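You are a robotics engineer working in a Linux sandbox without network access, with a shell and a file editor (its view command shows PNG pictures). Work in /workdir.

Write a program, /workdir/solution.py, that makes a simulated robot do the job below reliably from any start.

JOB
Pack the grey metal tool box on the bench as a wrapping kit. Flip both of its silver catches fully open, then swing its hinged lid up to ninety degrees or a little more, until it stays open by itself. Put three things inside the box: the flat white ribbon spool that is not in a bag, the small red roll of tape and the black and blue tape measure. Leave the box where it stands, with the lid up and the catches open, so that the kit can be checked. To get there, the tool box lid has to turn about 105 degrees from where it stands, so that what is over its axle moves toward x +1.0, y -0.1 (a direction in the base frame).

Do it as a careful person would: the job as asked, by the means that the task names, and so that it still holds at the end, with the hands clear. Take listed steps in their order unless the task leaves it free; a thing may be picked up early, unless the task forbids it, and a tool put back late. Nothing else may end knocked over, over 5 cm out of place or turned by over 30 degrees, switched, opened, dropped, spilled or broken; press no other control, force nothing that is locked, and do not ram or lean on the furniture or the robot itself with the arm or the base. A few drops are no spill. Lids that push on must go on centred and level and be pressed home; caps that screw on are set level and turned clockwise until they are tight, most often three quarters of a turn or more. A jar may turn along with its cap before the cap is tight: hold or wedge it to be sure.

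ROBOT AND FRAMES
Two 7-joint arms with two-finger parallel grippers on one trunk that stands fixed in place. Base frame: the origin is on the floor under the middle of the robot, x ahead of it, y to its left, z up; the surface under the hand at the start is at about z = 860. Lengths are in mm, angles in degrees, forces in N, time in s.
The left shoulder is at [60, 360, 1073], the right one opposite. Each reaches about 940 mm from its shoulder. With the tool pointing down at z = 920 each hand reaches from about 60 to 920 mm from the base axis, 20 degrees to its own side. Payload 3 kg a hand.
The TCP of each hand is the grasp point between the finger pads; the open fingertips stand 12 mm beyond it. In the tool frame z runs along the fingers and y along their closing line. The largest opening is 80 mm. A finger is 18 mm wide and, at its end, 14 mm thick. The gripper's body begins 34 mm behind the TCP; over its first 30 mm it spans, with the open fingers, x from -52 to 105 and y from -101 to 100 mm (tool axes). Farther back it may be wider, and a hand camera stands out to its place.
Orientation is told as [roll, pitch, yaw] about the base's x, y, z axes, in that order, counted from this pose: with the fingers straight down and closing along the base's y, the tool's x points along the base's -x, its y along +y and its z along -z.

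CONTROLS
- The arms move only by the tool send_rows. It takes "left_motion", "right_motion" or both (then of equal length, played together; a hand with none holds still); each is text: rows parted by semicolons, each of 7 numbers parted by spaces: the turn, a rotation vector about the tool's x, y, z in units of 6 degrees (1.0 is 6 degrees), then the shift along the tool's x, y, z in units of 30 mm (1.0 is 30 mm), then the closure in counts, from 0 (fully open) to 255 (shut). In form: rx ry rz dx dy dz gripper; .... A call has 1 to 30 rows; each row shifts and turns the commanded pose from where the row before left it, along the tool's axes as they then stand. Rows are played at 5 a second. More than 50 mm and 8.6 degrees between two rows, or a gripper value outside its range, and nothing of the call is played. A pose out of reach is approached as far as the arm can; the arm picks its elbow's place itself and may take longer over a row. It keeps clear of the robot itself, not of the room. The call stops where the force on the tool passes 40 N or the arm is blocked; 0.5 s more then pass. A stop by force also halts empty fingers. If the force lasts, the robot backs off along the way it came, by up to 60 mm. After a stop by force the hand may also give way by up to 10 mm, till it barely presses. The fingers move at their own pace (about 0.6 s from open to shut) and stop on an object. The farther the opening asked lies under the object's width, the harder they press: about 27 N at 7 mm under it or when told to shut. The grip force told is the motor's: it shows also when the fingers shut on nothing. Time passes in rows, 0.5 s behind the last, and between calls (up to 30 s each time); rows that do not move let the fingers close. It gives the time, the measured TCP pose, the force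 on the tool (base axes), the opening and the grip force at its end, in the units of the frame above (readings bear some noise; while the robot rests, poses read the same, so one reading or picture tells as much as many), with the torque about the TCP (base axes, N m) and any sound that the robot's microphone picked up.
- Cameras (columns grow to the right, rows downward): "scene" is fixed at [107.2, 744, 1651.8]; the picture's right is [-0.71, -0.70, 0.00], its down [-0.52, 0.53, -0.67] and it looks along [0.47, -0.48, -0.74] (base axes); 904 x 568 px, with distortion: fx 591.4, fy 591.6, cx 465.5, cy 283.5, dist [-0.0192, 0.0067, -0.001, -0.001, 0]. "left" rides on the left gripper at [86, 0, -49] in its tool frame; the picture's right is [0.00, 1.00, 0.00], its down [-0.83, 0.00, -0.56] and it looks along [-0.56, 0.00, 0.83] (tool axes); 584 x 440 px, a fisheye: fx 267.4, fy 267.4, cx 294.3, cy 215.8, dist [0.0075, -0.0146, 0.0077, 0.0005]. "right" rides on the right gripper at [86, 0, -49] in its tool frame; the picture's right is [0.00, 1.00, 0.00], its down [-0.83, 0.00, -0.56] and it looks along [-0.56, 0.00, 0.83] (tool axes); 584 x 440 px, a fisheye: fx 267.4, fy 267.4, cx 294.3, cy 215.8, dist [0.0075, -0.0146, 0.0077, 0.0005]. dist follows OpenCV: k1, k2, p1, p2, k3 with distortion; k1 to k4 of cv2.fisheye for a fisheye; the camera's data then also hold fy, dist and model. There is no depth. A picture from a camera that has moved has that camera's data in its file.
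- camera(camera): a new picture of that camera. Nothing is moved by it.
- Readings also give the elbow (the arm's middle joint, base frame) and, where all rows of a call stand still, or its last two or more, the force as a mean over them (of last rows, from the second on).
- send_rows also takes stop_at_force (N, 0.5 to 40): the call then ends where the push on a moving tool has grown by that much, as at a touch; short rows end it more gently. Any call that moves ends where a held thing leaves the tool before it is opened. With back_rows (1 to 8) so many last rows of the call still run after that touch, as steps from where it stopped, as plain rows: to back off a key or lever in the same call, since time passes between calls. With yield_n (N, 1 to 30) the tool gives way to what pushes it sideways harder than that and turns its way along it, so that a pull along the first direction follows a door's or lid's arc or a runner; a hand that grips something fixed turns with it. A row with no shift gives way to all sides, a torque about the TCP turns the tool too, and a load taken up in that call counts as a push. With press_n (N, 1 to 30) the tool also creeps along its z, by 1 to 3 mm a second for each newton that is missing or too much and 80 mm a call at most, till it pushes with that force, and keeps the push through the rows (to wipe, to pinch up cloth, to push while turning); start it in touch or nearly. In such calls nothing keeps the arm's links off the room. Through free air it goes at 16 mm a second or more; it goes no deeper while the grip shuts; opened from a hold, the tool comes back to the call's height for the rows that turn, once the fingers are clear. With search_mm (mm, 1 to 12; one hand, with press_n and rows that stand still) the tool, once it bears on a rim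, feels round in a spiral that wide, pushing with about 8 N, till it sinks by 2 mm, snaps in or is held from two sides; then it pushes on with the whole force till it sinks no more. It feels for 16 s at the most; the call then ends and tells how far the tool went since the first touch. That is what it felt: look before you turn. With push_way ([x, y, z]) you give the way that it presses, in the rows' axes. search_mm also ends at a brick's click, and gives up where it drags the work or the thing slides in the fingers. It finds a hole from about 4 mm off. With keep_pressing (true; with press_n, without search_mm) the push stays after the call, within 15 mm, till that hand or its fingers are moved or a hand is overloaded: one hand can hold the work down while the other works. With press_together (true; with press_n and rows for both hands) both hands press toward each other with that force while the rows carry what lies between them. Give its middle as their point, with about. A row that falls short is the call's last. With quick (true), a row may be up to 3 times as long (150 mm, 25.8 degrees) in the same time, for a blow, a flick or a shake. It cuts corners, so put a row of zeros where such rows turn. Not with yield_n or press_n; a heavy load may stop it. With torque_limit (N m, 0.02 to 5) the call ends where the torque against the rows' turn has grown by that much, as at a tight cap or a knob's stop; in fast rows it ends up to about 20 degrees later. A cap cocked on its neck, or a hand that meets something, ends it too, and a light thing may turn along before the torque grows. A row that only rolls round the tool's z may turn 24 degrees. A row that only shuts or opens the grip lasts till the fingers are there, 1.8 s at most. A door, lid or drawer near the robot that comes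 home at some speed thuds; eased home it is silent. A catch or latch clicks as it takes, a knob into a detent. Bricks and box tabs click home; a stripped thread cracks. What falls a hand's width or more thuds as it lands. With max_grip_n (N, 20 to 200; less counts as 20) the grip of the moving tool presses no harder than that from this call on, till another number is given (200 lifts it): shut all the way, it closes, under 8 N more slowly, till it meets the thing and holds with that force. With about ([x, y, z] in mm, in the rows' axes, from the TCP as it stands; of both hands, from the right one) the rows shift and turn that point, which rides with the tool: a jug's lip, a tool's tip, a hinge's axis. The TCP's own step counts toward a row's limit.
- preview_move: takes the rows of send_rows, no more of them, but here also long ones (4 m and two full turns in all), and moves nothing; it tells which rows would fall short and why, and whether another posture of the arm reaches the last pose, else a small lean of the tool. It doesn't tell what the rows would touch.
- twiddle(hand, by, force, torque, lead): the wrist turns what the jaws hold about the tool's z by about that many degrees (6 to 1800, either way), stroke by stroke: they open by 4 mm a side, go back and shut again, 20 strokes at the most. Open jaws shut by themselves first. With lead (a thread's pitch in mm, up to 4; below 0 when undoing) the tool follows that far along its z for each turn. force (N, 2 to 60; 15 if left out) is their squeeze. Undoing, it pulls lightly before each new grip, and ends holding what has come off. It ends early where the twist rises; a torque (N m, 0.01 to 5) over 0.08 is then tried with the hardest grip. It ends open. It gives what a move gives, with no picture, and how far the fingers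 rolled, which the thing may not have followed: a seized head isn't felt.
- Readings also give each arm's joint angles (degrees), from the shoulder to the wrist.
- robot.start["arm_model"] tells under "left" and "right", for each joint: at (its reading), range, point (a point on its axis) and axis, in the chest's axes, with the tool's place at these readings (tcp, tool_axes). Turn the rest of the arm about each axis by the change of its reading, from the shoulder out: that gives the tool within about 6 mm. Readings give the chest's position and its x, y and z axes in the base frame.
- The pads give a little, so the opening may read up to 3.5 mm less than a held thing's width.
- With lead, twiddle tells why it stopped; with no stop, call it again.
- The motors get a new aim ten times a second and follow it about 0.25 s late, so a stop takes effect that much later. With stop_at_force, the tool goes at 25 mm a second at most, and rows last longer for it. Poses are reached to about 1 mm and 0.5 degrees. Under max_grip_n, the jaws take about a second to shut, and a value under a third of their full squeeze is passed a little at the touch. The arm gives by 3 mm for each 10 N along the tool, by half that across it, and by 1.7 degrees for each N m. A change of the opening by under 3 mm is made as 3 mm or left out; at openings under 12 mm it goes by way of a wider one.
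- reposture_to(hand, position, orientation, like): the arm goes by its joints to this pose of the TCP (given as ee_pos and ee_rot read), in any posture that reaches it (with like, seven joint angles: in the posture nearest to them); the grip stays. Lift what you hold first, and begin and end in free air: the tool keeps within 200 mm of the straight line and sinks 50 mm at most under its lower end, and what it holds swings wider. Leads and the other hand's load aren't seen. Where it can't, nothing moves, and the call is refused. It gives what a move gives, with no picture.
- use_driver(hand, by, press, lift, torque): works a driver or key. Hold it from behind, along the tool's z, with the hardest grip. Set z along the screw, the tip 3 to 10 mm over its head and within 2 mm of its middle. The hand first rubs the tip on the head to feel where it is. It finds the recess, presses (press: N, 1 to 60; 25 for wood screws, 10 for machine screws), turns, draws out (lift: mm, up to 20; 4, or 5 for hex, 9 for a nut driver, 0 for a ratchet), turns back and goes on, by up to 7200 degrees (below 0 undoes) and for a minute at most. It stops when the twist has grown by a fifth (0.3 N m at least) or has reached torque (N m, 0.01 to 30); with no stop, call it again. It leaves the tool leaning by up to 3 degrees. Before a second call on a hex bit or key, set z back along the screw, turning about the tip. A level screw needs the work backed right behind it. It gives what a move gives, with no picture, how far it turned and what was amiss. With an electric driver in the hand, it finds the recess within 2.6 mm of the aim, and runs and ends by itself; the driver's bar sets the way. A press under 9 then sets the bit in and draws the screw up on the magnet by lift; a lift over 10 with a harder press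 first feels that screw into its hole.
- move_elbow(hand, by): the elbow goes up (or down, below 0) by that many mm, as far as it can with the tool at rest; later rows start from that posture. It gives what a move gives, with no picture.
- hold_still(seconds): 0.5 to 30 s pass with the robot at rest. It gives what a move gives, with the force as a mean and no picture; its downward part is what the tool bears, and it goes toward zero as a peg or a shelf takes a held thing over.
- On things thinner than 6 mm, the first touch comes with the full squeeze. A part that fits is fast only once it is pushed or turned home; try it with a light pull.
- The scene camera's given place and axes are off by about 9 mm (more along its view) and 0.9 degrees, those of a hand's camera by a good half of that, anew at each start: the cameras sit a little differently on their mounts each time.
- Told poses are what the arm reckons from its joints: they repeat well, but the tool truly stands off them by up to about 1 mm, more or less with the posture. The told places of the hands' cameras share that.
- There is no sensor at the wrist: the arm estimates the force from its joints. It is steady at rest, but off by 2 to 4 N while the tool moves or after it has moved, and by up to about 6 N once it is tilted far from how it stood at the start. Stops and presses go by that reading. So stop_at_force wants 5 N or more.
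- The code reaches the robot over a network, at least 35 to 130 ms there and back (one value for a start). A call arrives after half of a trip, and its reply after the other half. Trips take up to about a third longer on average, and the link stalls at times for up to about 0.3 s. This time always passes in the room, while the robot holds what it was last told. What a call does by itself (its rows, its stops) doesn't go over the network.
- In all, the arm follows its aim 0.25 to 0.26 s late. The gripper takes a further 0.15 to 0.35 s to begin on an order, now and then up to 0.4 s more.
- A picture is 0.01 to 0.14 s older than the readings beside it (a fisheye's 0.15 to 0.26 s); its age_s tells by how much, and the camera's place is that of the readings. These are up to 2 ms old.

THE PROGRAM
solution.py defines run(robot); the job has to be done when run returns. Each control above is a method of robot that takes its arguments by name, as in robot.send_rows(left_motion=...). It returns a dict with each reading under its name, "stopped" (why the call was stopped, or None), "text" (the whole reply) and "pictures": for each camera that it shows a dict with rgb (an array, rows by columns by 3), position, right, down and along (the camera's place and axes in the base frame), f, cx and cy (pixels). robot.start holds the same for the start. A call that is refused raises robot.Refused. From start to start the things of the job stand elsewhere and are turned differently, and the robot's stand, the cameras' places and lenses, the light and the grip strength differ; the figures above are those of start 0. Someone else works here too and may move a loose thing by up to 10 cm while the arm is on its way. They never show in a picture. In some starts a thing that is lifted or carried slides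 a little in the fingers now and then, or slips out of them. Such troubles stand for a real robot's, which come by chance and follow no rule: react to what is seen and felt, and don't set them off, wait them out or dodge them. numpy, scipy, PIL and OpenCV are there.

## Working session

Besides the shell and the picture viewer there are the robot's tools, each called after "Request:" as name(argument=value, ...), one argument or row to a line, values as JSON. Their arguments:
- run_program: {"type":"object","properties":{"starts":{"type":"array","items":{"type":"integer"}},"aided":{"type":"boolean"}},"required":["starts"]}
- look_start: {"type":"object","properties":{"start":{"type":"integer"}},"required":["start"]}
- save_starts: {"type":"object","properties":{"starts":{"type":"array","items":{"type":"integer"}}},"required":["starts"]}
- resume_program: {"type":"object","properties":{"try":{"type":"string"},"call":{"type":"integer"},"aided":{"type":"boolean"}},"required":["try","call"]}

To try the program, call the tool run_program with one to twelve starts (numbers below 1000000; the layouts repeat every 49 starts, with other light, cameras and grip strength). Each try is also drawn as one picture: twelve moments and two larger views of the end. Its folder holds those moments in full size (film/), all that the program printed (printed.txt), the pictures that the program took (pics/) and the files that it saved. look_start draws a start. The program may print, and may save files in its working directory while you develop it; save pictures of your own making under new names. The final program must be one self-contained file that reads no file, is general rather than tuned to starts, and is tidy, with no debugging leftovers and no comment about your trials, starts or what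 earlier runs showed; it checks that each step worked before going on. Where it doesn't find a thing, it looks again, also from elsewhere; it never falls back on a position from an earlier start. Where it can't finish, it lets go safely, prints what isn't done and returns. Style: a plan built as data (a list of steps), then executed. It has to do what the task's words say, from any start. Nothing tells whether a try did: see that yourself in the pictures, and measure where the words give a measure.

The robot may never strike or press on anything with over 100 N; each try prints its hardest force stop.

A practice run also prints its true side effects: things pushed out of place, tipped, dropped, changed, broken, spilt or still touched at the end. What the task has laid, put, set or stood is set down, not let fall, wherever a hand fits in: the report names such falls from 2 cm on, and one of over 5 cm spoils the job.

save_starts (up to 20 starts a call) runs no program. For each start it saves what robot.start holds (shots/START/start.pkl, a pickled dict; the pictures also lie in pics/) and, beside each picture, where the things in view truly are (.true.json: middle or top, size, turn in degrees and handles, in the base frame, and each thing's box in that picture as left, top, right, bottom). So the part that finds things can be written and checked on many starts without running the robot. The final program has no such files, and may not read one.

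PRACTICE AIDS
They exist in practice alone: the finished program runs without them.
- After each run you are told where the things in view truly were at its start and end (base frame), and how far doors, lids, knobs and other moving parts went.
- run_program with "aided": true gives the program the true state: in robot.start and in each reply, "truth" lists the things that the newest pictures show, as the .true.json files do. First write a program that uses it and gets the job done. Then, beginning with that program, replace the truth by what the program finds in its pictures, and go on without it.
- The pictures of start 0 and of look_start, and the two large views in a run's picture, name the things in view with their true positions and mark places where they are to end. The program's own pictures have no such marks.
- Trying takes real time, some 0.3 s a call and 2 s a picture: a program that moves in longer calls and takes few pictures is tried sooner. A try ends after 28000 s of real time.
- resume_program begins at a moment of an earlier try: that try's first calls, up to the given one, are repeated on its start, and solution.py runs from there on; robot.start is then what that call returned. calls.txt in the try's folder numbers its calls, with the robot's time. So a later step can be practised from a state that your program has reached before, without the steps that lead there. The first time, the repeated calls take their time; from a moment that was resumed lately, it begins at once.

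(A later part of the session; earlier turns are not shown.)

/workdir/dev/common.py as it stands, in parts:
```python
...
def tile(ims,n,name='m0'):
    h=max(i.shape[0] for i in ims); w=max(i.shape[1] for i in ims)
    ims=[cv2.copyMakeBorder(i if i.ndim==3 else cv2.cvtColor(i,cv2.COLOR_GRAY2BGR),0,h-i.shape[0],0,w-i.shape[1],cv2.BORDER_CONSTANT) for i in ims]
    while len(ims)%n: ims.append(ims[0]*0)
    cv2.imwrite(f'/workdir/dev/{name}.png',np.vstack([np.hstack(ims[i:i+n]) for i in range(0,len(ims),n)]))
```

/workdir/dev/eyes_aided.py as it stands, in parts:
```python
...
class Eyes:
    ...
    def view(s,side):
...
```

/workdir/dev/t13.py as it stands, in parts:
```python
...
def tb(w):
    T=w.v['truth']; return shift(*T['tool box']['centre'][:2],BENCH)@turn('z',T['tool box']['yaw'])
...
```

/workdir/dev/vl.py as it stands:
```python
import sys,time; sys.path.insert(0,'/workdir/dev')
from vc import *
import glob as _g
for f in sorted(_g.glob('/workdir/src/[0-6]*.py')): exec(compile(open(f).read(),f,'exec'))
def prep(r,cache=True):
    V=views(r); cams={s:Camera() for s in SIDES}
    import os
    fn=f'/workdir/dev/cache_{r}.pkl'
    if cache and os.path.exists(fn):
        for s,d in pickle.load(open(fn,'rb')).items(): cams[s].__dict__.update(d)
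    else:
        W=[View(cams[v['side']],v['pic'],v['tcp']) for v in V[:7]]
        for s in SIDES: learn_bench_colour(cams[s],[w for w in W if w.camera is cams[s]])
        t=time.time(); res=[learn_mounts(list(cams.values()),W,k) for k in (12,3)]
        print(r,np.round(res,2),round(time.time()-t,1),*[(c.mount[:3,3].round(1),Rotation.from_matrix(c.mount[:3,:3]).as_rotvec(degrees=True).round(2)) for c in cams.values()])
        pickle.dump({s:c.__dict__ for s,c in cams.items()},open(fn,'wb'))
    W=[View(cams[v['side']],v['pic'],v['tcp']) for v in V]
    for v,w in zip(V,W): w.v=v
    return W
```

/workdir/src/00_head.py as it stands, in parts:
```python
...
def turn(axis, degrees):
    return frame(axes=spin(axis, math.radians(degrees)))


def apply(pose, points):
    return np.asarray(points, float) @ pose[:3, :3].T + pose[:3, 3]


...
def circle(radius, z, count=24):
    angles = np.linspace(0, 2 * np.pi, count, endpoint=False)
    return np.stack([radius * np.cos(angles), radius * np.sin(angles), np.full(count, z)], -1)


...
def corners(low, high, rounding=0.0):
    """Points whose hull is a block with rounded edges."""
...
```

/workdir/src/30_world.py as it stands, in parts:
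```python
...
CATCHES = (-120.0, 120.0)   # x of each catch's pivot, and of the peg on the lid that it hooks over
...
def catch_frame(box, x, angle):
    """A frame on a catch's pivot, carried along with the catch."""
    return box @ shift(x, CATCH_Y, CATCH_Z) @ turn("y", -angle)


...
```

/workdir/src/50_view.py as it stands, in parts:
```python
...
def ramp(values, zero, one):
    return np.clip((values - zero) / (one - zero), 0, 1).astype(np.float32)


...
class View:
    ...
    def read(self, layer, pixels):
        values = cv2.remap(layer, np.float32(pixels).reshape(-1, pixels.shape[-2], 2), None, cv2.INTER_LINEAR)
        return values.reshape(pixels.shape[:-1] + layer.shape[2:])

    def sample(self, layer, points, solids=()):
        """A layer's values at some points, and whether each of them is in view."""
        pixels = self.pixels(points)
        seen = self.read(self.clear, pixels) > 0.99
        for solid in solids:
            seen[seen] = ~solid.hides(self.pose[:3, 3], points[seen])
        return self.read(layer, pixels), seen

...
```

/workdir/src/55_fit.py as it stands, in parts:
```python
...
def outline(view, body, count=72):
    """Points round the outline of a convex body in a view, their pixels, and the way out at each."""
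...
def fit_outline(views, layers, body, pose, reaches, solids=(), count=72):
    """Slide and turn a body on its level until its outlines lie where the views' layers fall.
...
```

View /workdir/dev/m0.png

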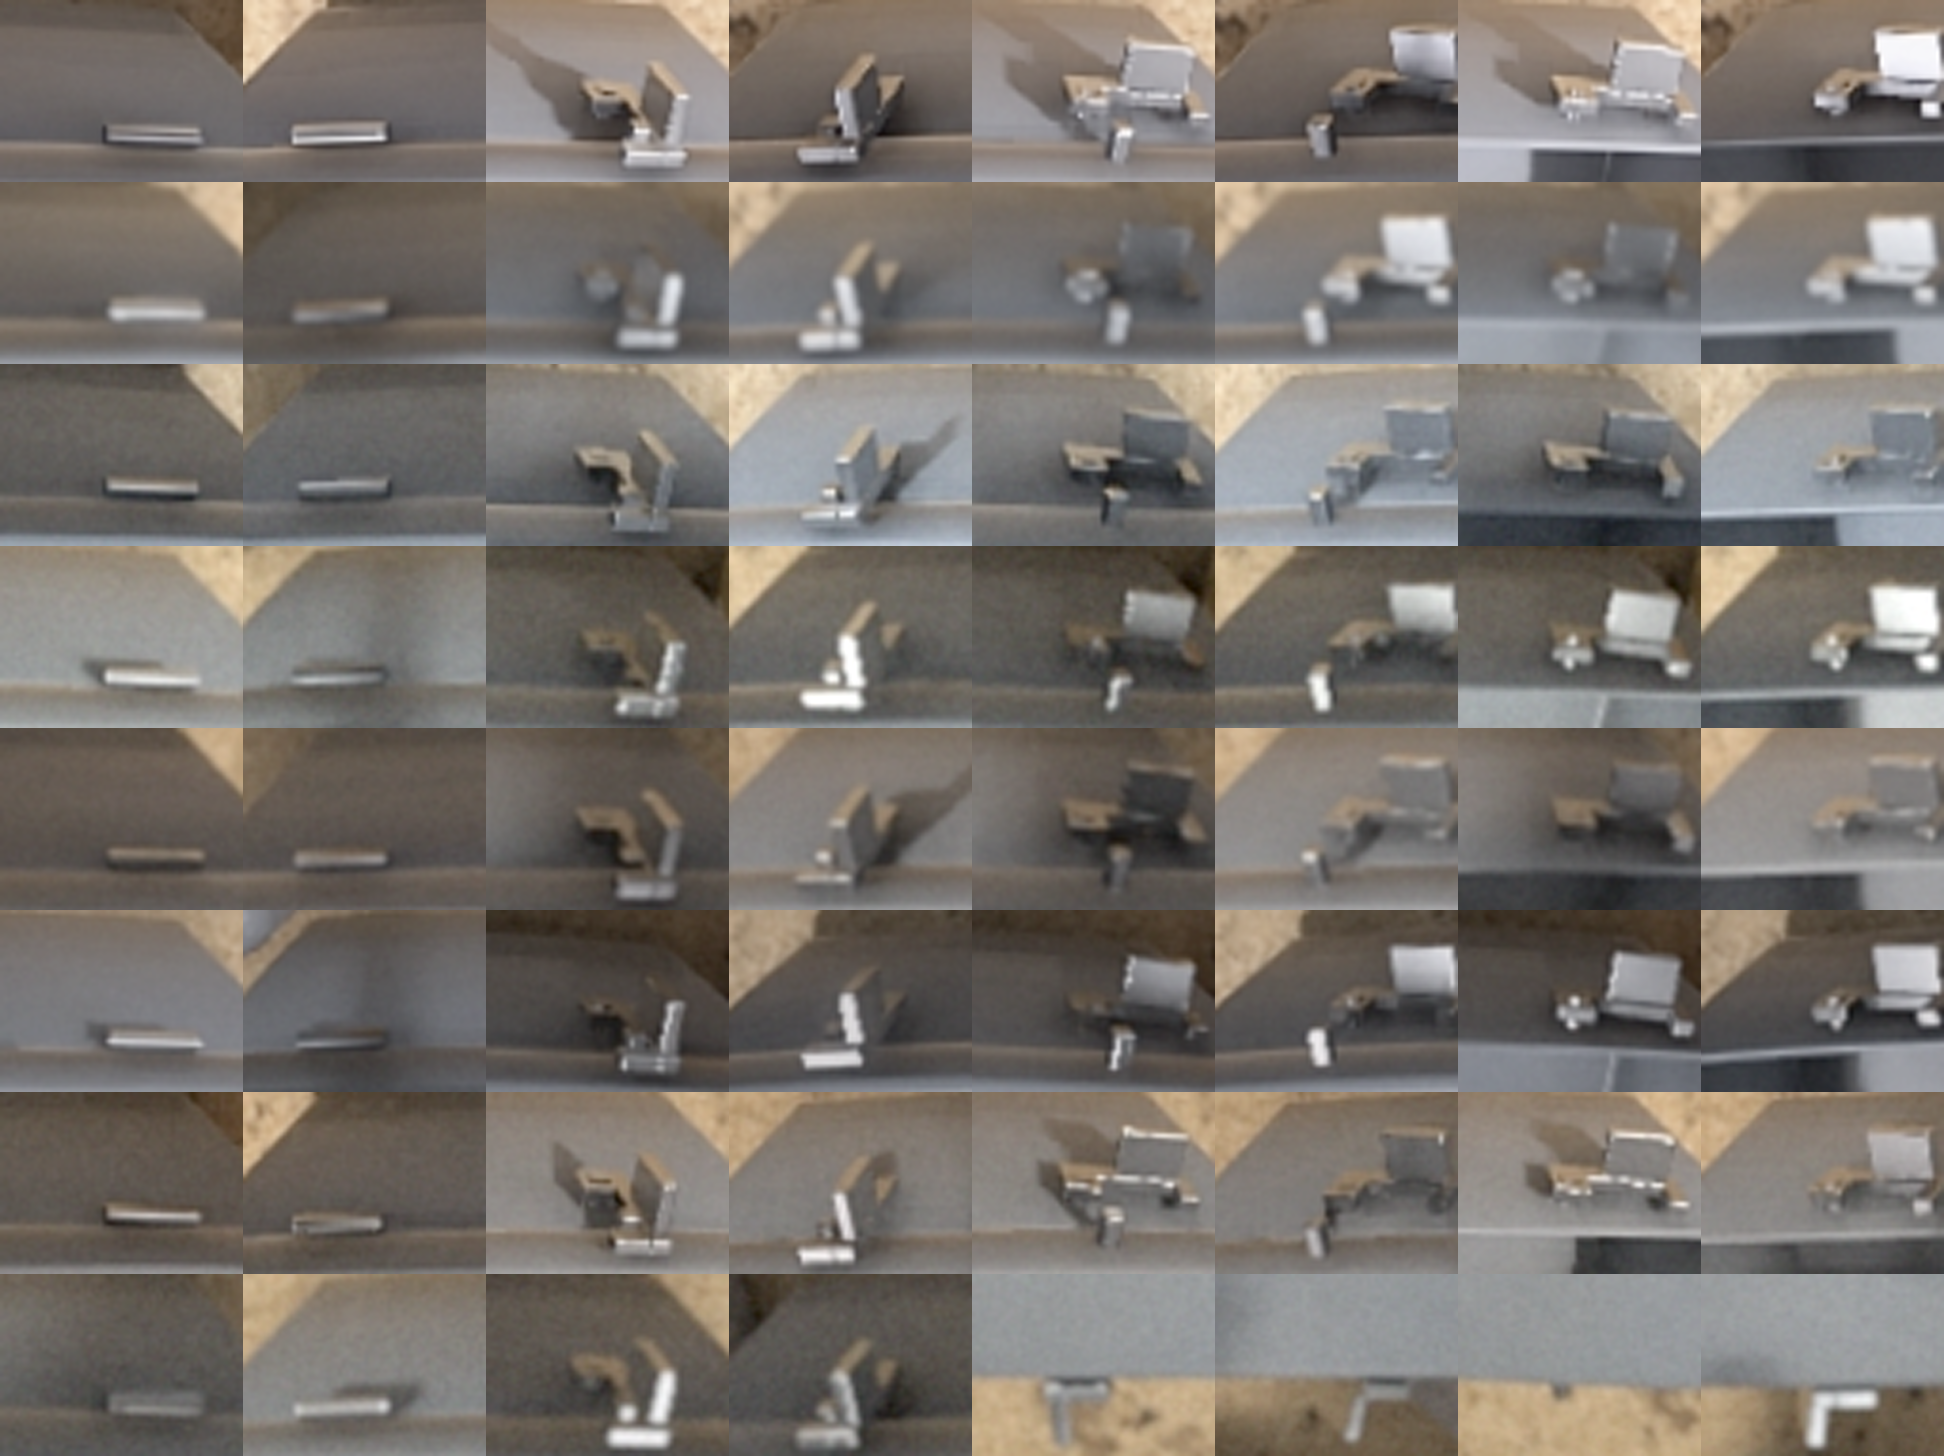

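```bash
cd /workdir && cat >> src/55_fit.py <<'E'


def contrast(view, body, count, solids=()):
    """How clearly a view shows the outline of a convex body, whatever its colour: from 0 to 1."""
    points, pixels, normals = outline(view, body, count)
    seen = view.sample(view.light, points[None], solids)[1][0]
    rays = pixels[:, None] + np.arange(-1.5, 2, 0.5)[:, None] * normals[:, None]
    profile = np.stack([view.read(view.light, rays), view.read(view.cool, rays) / 2], -1)
    change = np.linalg.norm(profile[:, 4:] - profile[:, :-4], axis=-1).max(1)[seen]
    return np.sum(change / (change + 0.12)) / max(len(change), count / 2)
E
cat > dev/t17.py <<'E'
exec(open('/workdir/dev/t13.py').read().split("if __name__")[0])
TOP=corners((-190,-95,142),(190,95,142))
FIN=corners((-10,-20,13),(-6,-2,38))
A=np.arange(-10,95,5)
for r in RUNS:
    W=prep(r); B=tb(W[0])
    B=fit_outline(W[:9],[ramp(w.cool,0,1.25) for w in W[:9]],TOP,B,(20,8,3,3),count=160).pose
    print(r)
    for i,w in enumerate(W[:19]):
        if i in (7,8) or w.v['where'][-2] in('open_catch','raise_lid'):
            out=''
            for x in CATCHES:
                b=B@turn('z',180*(i==7))
                sc=np.array([contrast(w,apply(catch_frame(b,x,a),FIN),40) for a in A])
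                out+=f'   best {A[sc.argmax()]:3d} {sc.max():.2f} at0 {sc[2]:.2f} at40 {sc[10]:.2f} at65 {sc[15]:.2f} at80 {sc[18]:.2f}'
            print('  ',i,out)
E
python3 dev/t17.py
```

```text
011_start103
   7    best  85 0.31 at0 0.29 at40 0.28 at65 0.30 at80 0.31   best -10 0.32 at0 0.29 at40 0.15 at65 0.16 at80 0.24
   8    best -10 0.67 at0 0.58 at40 0.35 at65 0.39 at80 0.41   best   5 0.67 at0 0.66 at40 0.32 at65 0.25 at80 0.25
   10    best  70 0.58 at0 0.46 at40 0.49 at65 0.56 at80 0.51   best   5 0.68 at0 0.65 at40 0.33 at65 0.24 at80 0.25
   12    best  70 0.59 at0 0.45 at40 0.48 at65 0.56 at80 0.56   best  60 0.79 at0 0.45 at40 0.49 at65 0.76 at80 0.59
   14    best  70 0.57 at0 0.44 at40 0.48 at65 0.54 at80 0.51   best  60 0.82 at0 0.45 at40 0.52 at65 0.75 at80 0.54
011_start105
   7    best  40 0.37 at0 0.31 at40 0.37 at65 0.30 at80 0.28   best -10 0.30 at0 0.25 at40 0.18 at65 0.16 at80 0.17
   8    best   0 0.56 at0 0.56 at40 0.34 at65 0.37 at80 0.34   best   5 0.58 at0 0.55 at40 0.25 at65 0.24 at80 0.22
   10    best  50 0.49 at0 0.39 at40 0.48 at65 0.42 at80 0.38   best   5 0.55 at0 0.54 at40 0.24 at65 0.24 at80 0.22
   12    best  55 0.47 at0 0.42 at40 0.45 at65 0.43 at80 0.39   best  55 0.74 at0 0.45 at40 0.52 at65 0.65 at80 0.40
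   14    best  55 0.51 at0 0.40 at40 0.47 at65 0.44 at80 0.44   best  60 0.71 at0 0.36 at40 0.45 at65 0.67 at80 0.42
011_start111
   7    best   5 0.39 at0 0.35 at40 0.33 at65 0.35 at80 0.33   best   0 0.32 at0 0.32 at40 0.18 at65 0.22 at80 0.27
   8    best  -5 0.66 at0 0.62 at40 0.38 at65 0.43 at80 0.42   best  10 0.61 at0 0.54 at40 0.31 at65 0.24 at80 0.26
   10    best  60 0.58 at0 0.54 at40 0.55 at65 0.57 at80 0.53   best   5 0.60 at0 0.52 at40 0.32 at65 0.25 at80 0.28
   12    best  55 0.59 at0 0.54 at40 0.54 at65 0.58 at80 0.53   best  60 0.56 at0 0.40 at40 0.34 at65 0.56 at80 0.45
   14    best  70 0.59 at0 0.53 at40 0.55 at65 0.57 at80 0.55   best  60 0.57 at0 0.34 at40 0.34 at65 0.54 at80 0.41
011_start112
   7    best   0 0.31 at0 0.31 at40 0.28 at65 0.27 at80 0.25   best  10 0.31 at0 0.27 at40 0.22 at65 0.22 at80 0.26
   8    best   0 0.65 at0 0.65 at40 0.36 at65 0.45 at80 0.48   best   0 0.67 at0 0.67 at40 0.32 at65 0.28 at80 0.28
   10    best  85 0.72 at0 0.55 at40 0.48 at65 0.64 at80 0.69   best   0 0.68 at0 0.68 at40 0.31 at65 0.29 at80 0.31
   12    best  85 0.73 at0 0.55 at40 0.51 at65 0.64 at80 0.70   best  65 0.76 at0 0.46 at40 0.48 at65 0.76 at80 0.55
   14    best  85 0.74 at0 0.44 at40 0.57 at65 0.63 at80 0.68   best  55 0.78 at0 0.45 at40 0.57 at65 0.74 at80 0.51
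011_start114
   7    best  10 0.34 at0 0.31 at40 0.29 at65 0.30 at80 0.32   best -10 0.31 at0 0.28 at40 0.19 at65 0.21 at80 0.23
   8    best   0 0.68 at0 0.68 at40 0.37 at65 0.40 at80 0.38   best  10 0.61 at0 0.59 at40 0.35 at65 0.30 at80 0.29
   10    best  50 0.63 at0 0.54 at40 0.59 at65 0.56 at80 0.49   best  10 0.62 at0 0.57 at40 0.38 at65 0.30 at80 0.29
   12    best  50 0.60 at0 0.55 at40 0.56 at65 0.53 at80 0.50   best  65 0.59 at0 0.41 at40 0.34 at65 0.59 at80 0.45
   14    best  70 0.55 at0 0.52 at40 0.52 at65 0.54 at80 0.49   best  65 0.57 at0 0.39 at40 0.35 at65 0.57 at80 0.48
011_start117
   7    best  10 0.31 at0 0.27 at40 0.24 at65 0.26 at80 0.27   best   5 0.34 at0 0.31 at40 0.23 at65 0.20 at80 0.24
   8    best -10 0.60 at0 0.58 at40 0.47 at65 0.42 at80 0.40   best   5 0.63 at0 0.55 at40 0.28 at65 0.26 at80 0.27
   10    best  80 0.74 at0 0.57 at40 0.61 at65 0.70 at80 0.74   best   5 0.63 at0 0.54 at40 0.26 at65 0.27 at80 0.27
   12    best  85 0.76 at0 0.56 at40 0.58 at65 0.65 at80 0.75   best  65 0.78 at0 0.41 at40 0.49 at65 0.78 at80 0.61
   14    best  85 0.76 at0 0.52 at40 0.67 at65 0.62 at80 0.72   best  55 0.80 at0 0.46 at40 0.55 at65 0.75 at80 0.56
011_start125
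   7    best   5 0.36 at0 0.33 at40 0.30 at65 0.30 at80 0.32   best -10 0.33 at0 0.31 at40 0.20 at65 0.23 at80 0.26
   8    best -10 0.69 at0 0.59 at40 0.33 at65 0.38 at80 0.40   best   5 0.59 at0 0.57 at40 0.26 at65 0.31 at80 0.33
   10    best  70 0.61 at0 0.46 at40 0.48 at65 0.59 at80 0.57   best   5 0.58 at0 0.56 at40 0.25 at65 0.32 at80 0.30
   12    best  75 0.62 at0 0.47 at40 0.47 at65 0.58 at80 0.59   best  60 0.58 at0 0.39 at40 0.33 at65 0.54 at80 0.47
   14    best  70 0.65 at0 0.50 at40 0.51 at65 0.65 at80 0.58   best  65 0.70 at0 0.33 at40 0.36 at65 0.70 at80 0.57
011_start127
   7    best  85 0.35 at0 0.35 at40 0.31 at65 0.30 at80 0.33   best  -5 0.33 at0 0.31 at40 0.22 at65 0.21 at80 0.24
   8    best   0 0.71 at0 0.71 at40 0.40 at65 0.45 at80 0.43   best   5 0.70 at0 0.60 at40 0.35 at65 0.31 at80 0.28
   13    best  85 0.70 at0 0.54 at40 0.61 at65 0.67 at80 0.69   best   5 0.70 at0 0.60 at40 0.35 at65 0.30 at80 0.31
   15    best  85 0.69 at0 0.50 at40 0.59 at65 0.68 at80 0.69   best  65 0.72 at0 0.43 at40 0.40 at65 0.72 at80 0.55
   17    best  45 0.68 at0 0.46 at40 0.67 at65 0.62 at80 0.61   best  65 0.78 at0 0.48 at40 0.47 at65 0.78 at80 0.63
011_start132
   7    best   5 0.36 at0 0.34 at40 0.28 at65 0.32 at80 0.33   best  -5 0.35 at0 0.33 at40 0.23 at65 0.20 at80 0.20
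   8    best   5 0.75 at0 0.75 at40 0.39 at65 0.50 at80 0.45   best  15 0.76 at0 0.60 at40 0.44 at65 0.32 at80 0.34
   10    best  60 0.81 at0 0.55 at40 0.63 at65 0.80 at80 0.75   best  15 0.74 at0 0.60 at40 0.43 at65 0.34 at80 0.36
   12    best  65 0.80 at0 0.56 at40 0.61 at65 0.80 at80 0.75   best  75 0.74 at0 0.54 at40 0.43 at65 0.69 at80 0.71
   14    best  60 0.80 at0 0.57 at40 0.66 at65 0.79 at80 0.70   best  70 0.76 at0 0.50 at40 0.54 at65 0.69 at80 0.72
011_start134
   7    best   5 0.33 at0 0.31 at40 0.28 at65 0.28 at80 0.31   best  -5 0.25 at0 0.25 at40 0.14 at65 0.16 at80 0.22
   8    best -10 0.62 at0 0.53 at40 0.28 at65 0.35 at80 0.36   best  10 0.46 at0 0.44 at40 0.24 at65 0.21 at80 0.24
   10    best  70 0.55 at0 0.39 at40 0.42 at65 0.54 at80 0.52   best   5 0.44 at0 0.43 at40 0.25 at65 0.21 at80 0.24
   12    best  70 0.56 at0 0.42 at40 0.43 at65 0.55 at80 0.52   best  75 0.48 at0 0.39 at40 0.26 at65 0.48 at80 0.47
   14    best  75 0.58 at0 0.42 at40 0.39 at65 0.54 at80 0.55   best  80 0.52 at0 0.35 at40 0.34 at65 0.51 at80 0.52
011_start139
   7    best  80 0.34 at0 0.32 at40 0.31 at65 0.31 at80 0.34   best   0 0.30 at0 0.30 at40 0.18 at65 0.20 at80 0.20
   8    best   0 0.72 at0 0.72 at40 0.40 at65 0.47 at80 0.46   best   5 0.69 at0 0.67 at40 0.35 at65 0.27 at80 0.28
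   10    best  70 0.74 at0 0.47 at40 0.50 at65 0.74 at80 0.69   best   5 0.70 at0 0.66 at40 0.34 at65 0.29 at80 0.29
   12    best  65 0.74 at0 0.49 at40 0.53 at65 0.74 at80 0.70   best  70 0.74 at0 0.43 at40 0.41 at65 0.73 at80 0.64
   14    best  60 0.71 at0 0.46 at40 0.60 at65 0.70 at80 0.62   best  65 0.80 at0 0.46 at40 0.48 at65 0.80 at80 0.60
011_start142
   7    best  85 0.36 at0 0.33 at40 0.26 at65 0.32 at80 0.35   best -10 0.28 at0 0.27 at40 0.14 at65 0.16 at80 0.18
   8    best   0 0.72 at0 0.72 at40 0.41 at65 0.45 at80 0.46   best   5 0.67 at0 0.54 at40 0.29 at65 0.23 at80 0.27
   13    best  85 0.69 at0 0.53 at40 0.64 at65 0.63 at80 0.66   best   5 0.64 at0 0.54 at40 0.26 at65 0.25 at80 0.29
   15    best  85 0.71 at0 0.52 at40 0.57 at65 0.65 at80 0.68   best  65 0.61 at0 0.47 at40 0.35 at65 0.61 at80 0.39
   17    best  45 0.60 at0 0.45 at40 0.59 at65 0.54 at80 0.54   best  65 0.70 at0 0.39 at40 0.44 at65 0.70 at80 0.42
```

```bash
cd /workdir && cat > dev/t18.py <<'E'
exec(open('/workdir/dev/t13.py').read().split("if __name__")[0])
from scipy.optimize import minimize
TOP=corners((-190,-95,142),(190,95,142))
D=[]
for r in RUNS:
    W=prep(r); B=tb(W[0])
    B=fit_outline(W[:9],[ramp(w.cool,0,1.25) for w in W[:9]],TOP,B,(20,8,3,3),count=160).pose
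    for i,w in enumerate(W[:19]):
        if i in (8,) or w.v['where'][-2] in('open_catch',):
            for x,n in zip(CATCHES,('left','right')):
                D.append((w,B,x,w.v['truth'][n+' tool box catch']['now']))
print([d[3] for d in D])
def f(p): 
    FIN=corners(p[:3],p[3:])
    return -np.mean([contrast(w,apply(catch_frame(B,x,a),FIN),40) for w,B,x,a in D])
for p0 in ([-10,-20,13,-6,-2,38],[-9,-18,14,-5,-5,34]):
    p0=np.array(p0,float)
    res=minimize(f,p0,method='Nelder-Mead',options=dict(initial_simplex=np.vstack([p0,p0+2*np.eye(6)]),maxfev=300)); print(f(p0),res.fun,res.x)
FIN=corners(res.x[:3],res.x[3:])
A=np.arange(-10,95,5)
print([ (int(a),int(A[np.argmax([contrast(w,apply(catch_frame(B,x,b),FIN),40) for b in A])])) for w,B,x,a in D])
ims=[]
for w,B,x,a in D[:6]+D[18:24]+D[48:54]:
    c=w.pixels(apply(B,(x-10,-105,115))).round().astype(int)
    im=bgr(w.v)[c[1]-24:c[1]+24,c[0]-28:c[0]+28]
    im=cv2.resize((255*(im/255.)**0.7).astype(np.uint8),None,fx=6,fy=6,interpolation=cv2.INTER_CUBIC)
    for u in outline(w,apply(catch_frame(B,x,a),FIN),40)[1]: cv2.circle(im,(int((u[0]-c[0]+28.5)*6),int((u[1]-c[1]+24.5)*6)),1,(0,0,255),-1)
    ims.append(im)
tile(ims,6)
E
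python3 dev/t18.py
```

```text
[0.0, 0.0, 80.0, 0.0, 80.0, 80.0, 0.0, 0.0, 80.0, 0.0, 80.0, 80.0, 0.0, 0.0, 80.0, 0.0, 80.0, 80.0, 0.0, 0.0, 80.0, 0.0, 80.0, 80.0, 0.0, 0.0, 80.0, 0.0, 80.0, 80.0, 0.0, 0.0, 80.0, 0.0, 80.0, 80.0, 0.0, 0.0, 80.0, 0.0, 80.0, 80.0, 0.0, 0.0, 80.0, 0.0, 80.0, 80.0, 0.0, 0.0, 80.0, 0.0, 80.0, 80.0, 0.0, 0.0, 80.0, 0.0, 80.0, 80.0, 0.0, 0.0, 80.0, 0.0, 80.0, 80.0, 0.0, 0.0, 80.0, 0.0, 80.0, 80.0]
-0.58899796 -0.6917518973350525 [ -6.08 -16.95  13.07  -6.09  -3.73  34.21]
-0.6551506 -0.6926397681236267 [ -6.08 -17.03  13.6   -6.07  -2.9   33.89]
[(0, 0), (0, 20), (80, 80), (0, 20), (80, 85), (80, 80), (0, 0), (0, 0), (80, -10), (0, 0), (80, -10), (80, 75), (0, 0), (0, 20), (80, -10), (0, 20), (80, 80), (80, 80), (0, 0), (0, 0), (80, 85), (0, 0), (80, 85), (80, 80), (0, 0), (0, 20), (80, 75), (0, 20), (80, -10), (80, 80), (0, 0), (0, 0), (80, 80), (0, 0), (80, 80), (80, 85), (0, 0), (0, 0), (80, 85), (0, 0), (80, 80), (80, 80), (0, 0), (0, 0), (80, 80), (0, 0), (80, 80), (80, 90), (0, 5), (0, 5), (80, 80), (0, 5), (80, 80), (80, 90), (0, 0), (0, 0), (80, 80), (0, 0), (80, 80), (80, 0), (0, 10), (0, 0), (80, 80), (0, 0), (80, 80), (80, 85), (0, 0), (0, 0), (80, 85), (0, 0), (80, 85), (80, 10)]
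```

View /workdir/dev/m0.png

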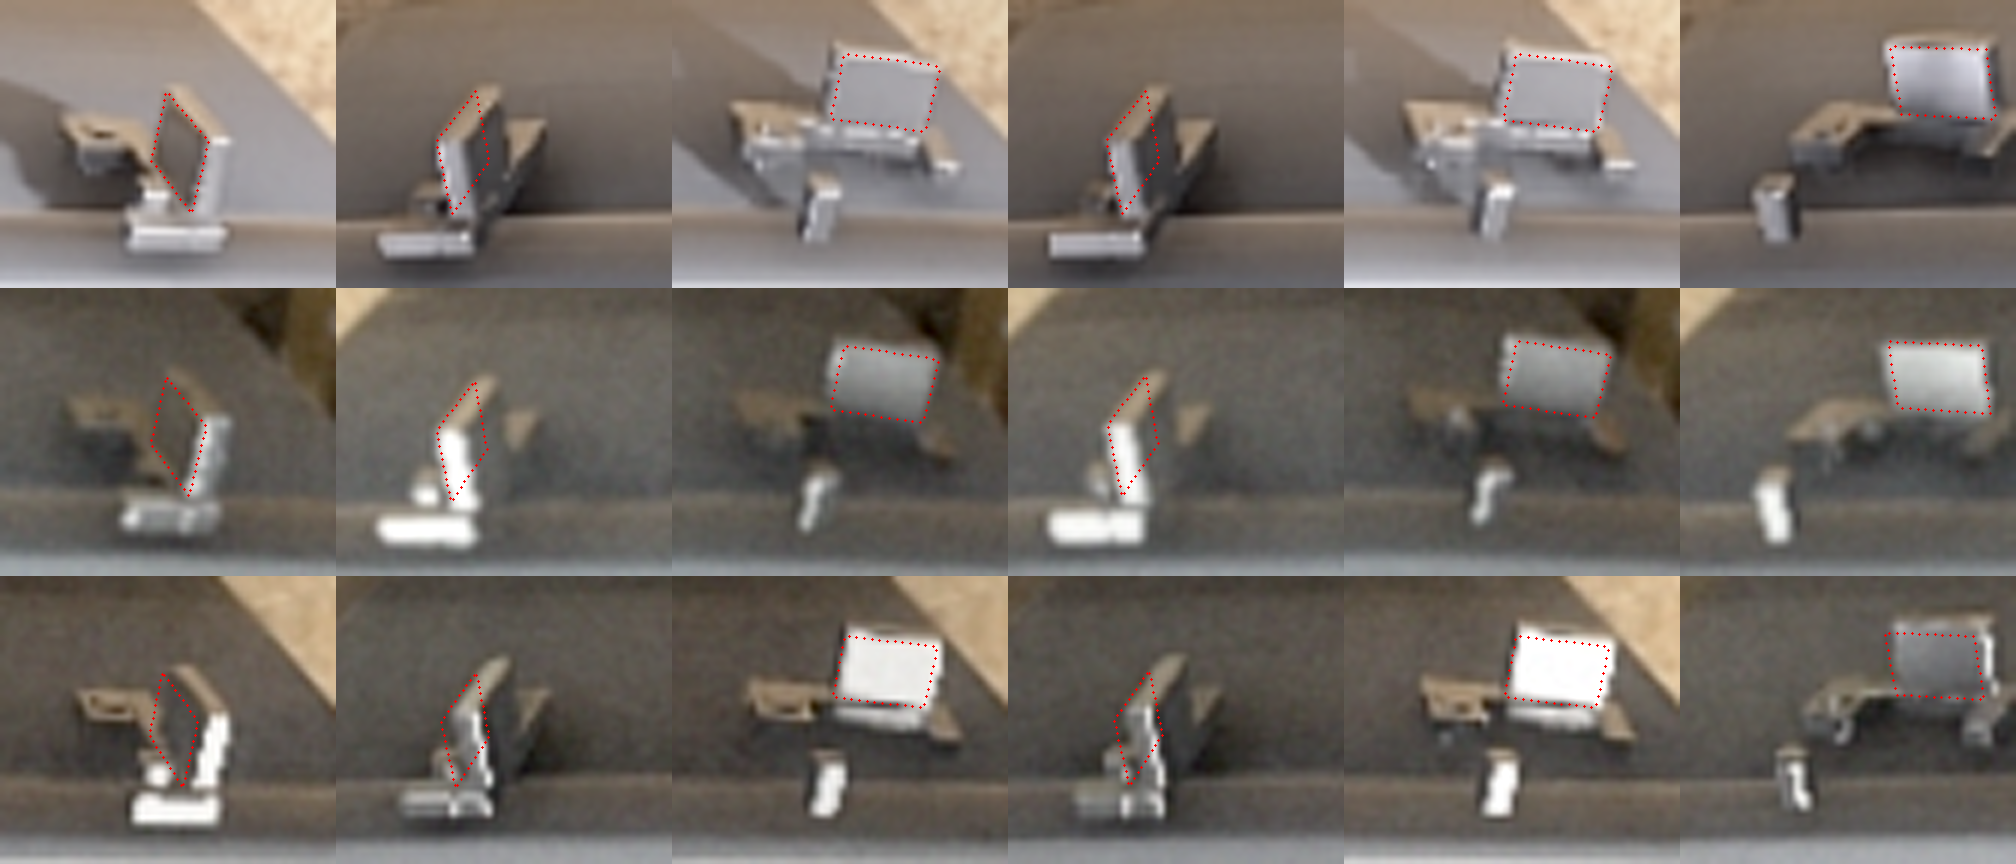

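```bash
cd /workdir && cat > dev/t19.py <<'E'
exec(open('/workdir/dev/t18.py').read().split("print([d[3]")[0])
A=np.arange(0,95,5)
def best_block(p0):
    def f(p): return -np.mean([contrast(w,apply(catch_frame(B,x,a),corners(p[:3],p[3:])),30) for w,B,x,a in D[::2]])
    p0=np.array(p0,float)
    res=minimize(f,p0,method='Nelder-Mead',options=dict(initial_simplex=np.vstack([p0,p0+1*np.eye(6)]),maxfev=200)); print(f(p0),res.fun,res.x)
best_block([-9,-2,35,6,2,39])
FACE=corners((-6,-17,13),(-6,-3,34)); FIN=corners((-9,-17,13),(-6,-3,34)); HOOK=corners((-10,-2,35),(5,2,39)); ARM=corners((-10,-2,5),(-6,2,38))
P=dict(FACE=FACE,FIN=FIN,HOOK=HOOK,ARM=ARM)
S={k:np.array([[contrast(w,apply(catch_frame(B,x,b),p),40) for b in A] for w,B,x,a in D]) for k,p in P.items()}
T=np.array([d[3] for d in D])
for ks in (['FACE'],['FIN'],['HOOK'],['FACE','FIN'],['FACE','HOOK'],['FACE','FIN','HOOK'],['FACE','FIN','HOOK','ARM']):
    s=np.mean([S[k] for k in ks],0); b=A[s.argmax(1)]
    print(ks,'shut',np.percentile(b[T==0],[0,50,90,100]),'open',np.percentile(b[T==80],[0,10,50,90,100]),
      'margin',np.percentile((s[:,A>=65].max(1)-s[:,A<=45].max(1))[T==80],[0,10,50]),np.percentile((s[:,A>=65].max(1)-s[:,A<=45].max(1))[T==0],[50,90,100]))
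E
python3 dev/t19.py
```

```text
-0.69054717 -0.798964262008667 [-4.15  3.62 36.34 -2.67  3.62 36.34]
['FACE'] shut [ 0.  0. 20. 20.] open [ 0. 75. 80. 85. 90.] margin [-0.02  0.06  0.15] [-0.37 -0.31 -0.2 ]
['FIN'] shut [ 0.  5. 10. 15.] open [65. 70. 80. 85. 90.] margin [0.01 0.05 0.19] [-0.37 -0.24 -0.2 ]
['HOOK'] shut [ 0.  0. 15. 25.] open [10. 75. 80. 85. 90.] margin [-0.01  0.02  0.13] [-0.49 -0.35 -0.31]
['FACE', 'FIN'] shut [ 0.  5. 10. 20.] open [ 0. 75. 80. 85. 90.] margin [-0.01  0.06  0.17] [-0.36 -0.28 -0.19]
['FACE', 'HOOK'] shut [ 0.   0.  12.5 25. ] open [70. 80. 80. 85. 90.] margin [0.04 0.06 0.14] [-0.44 -0.38 -0.31]
['FACE', 'FIN', 'HOOK'] shut [ 0.   0.  12.5 25. ] open [75.  77.5 80.  85.  90. ] margin [0.03 0.08 0.15] [-0.41 -0.35 -0.26]
['FACE', 'FIN', 'HOOK', 'ARM'] shut [ 0.   0.  12.5 25. ] open [ 0. 75. 80. 85. 90.] margin [-0.    0.05  0.14] [-0.36 -0.31 -0.25]
```

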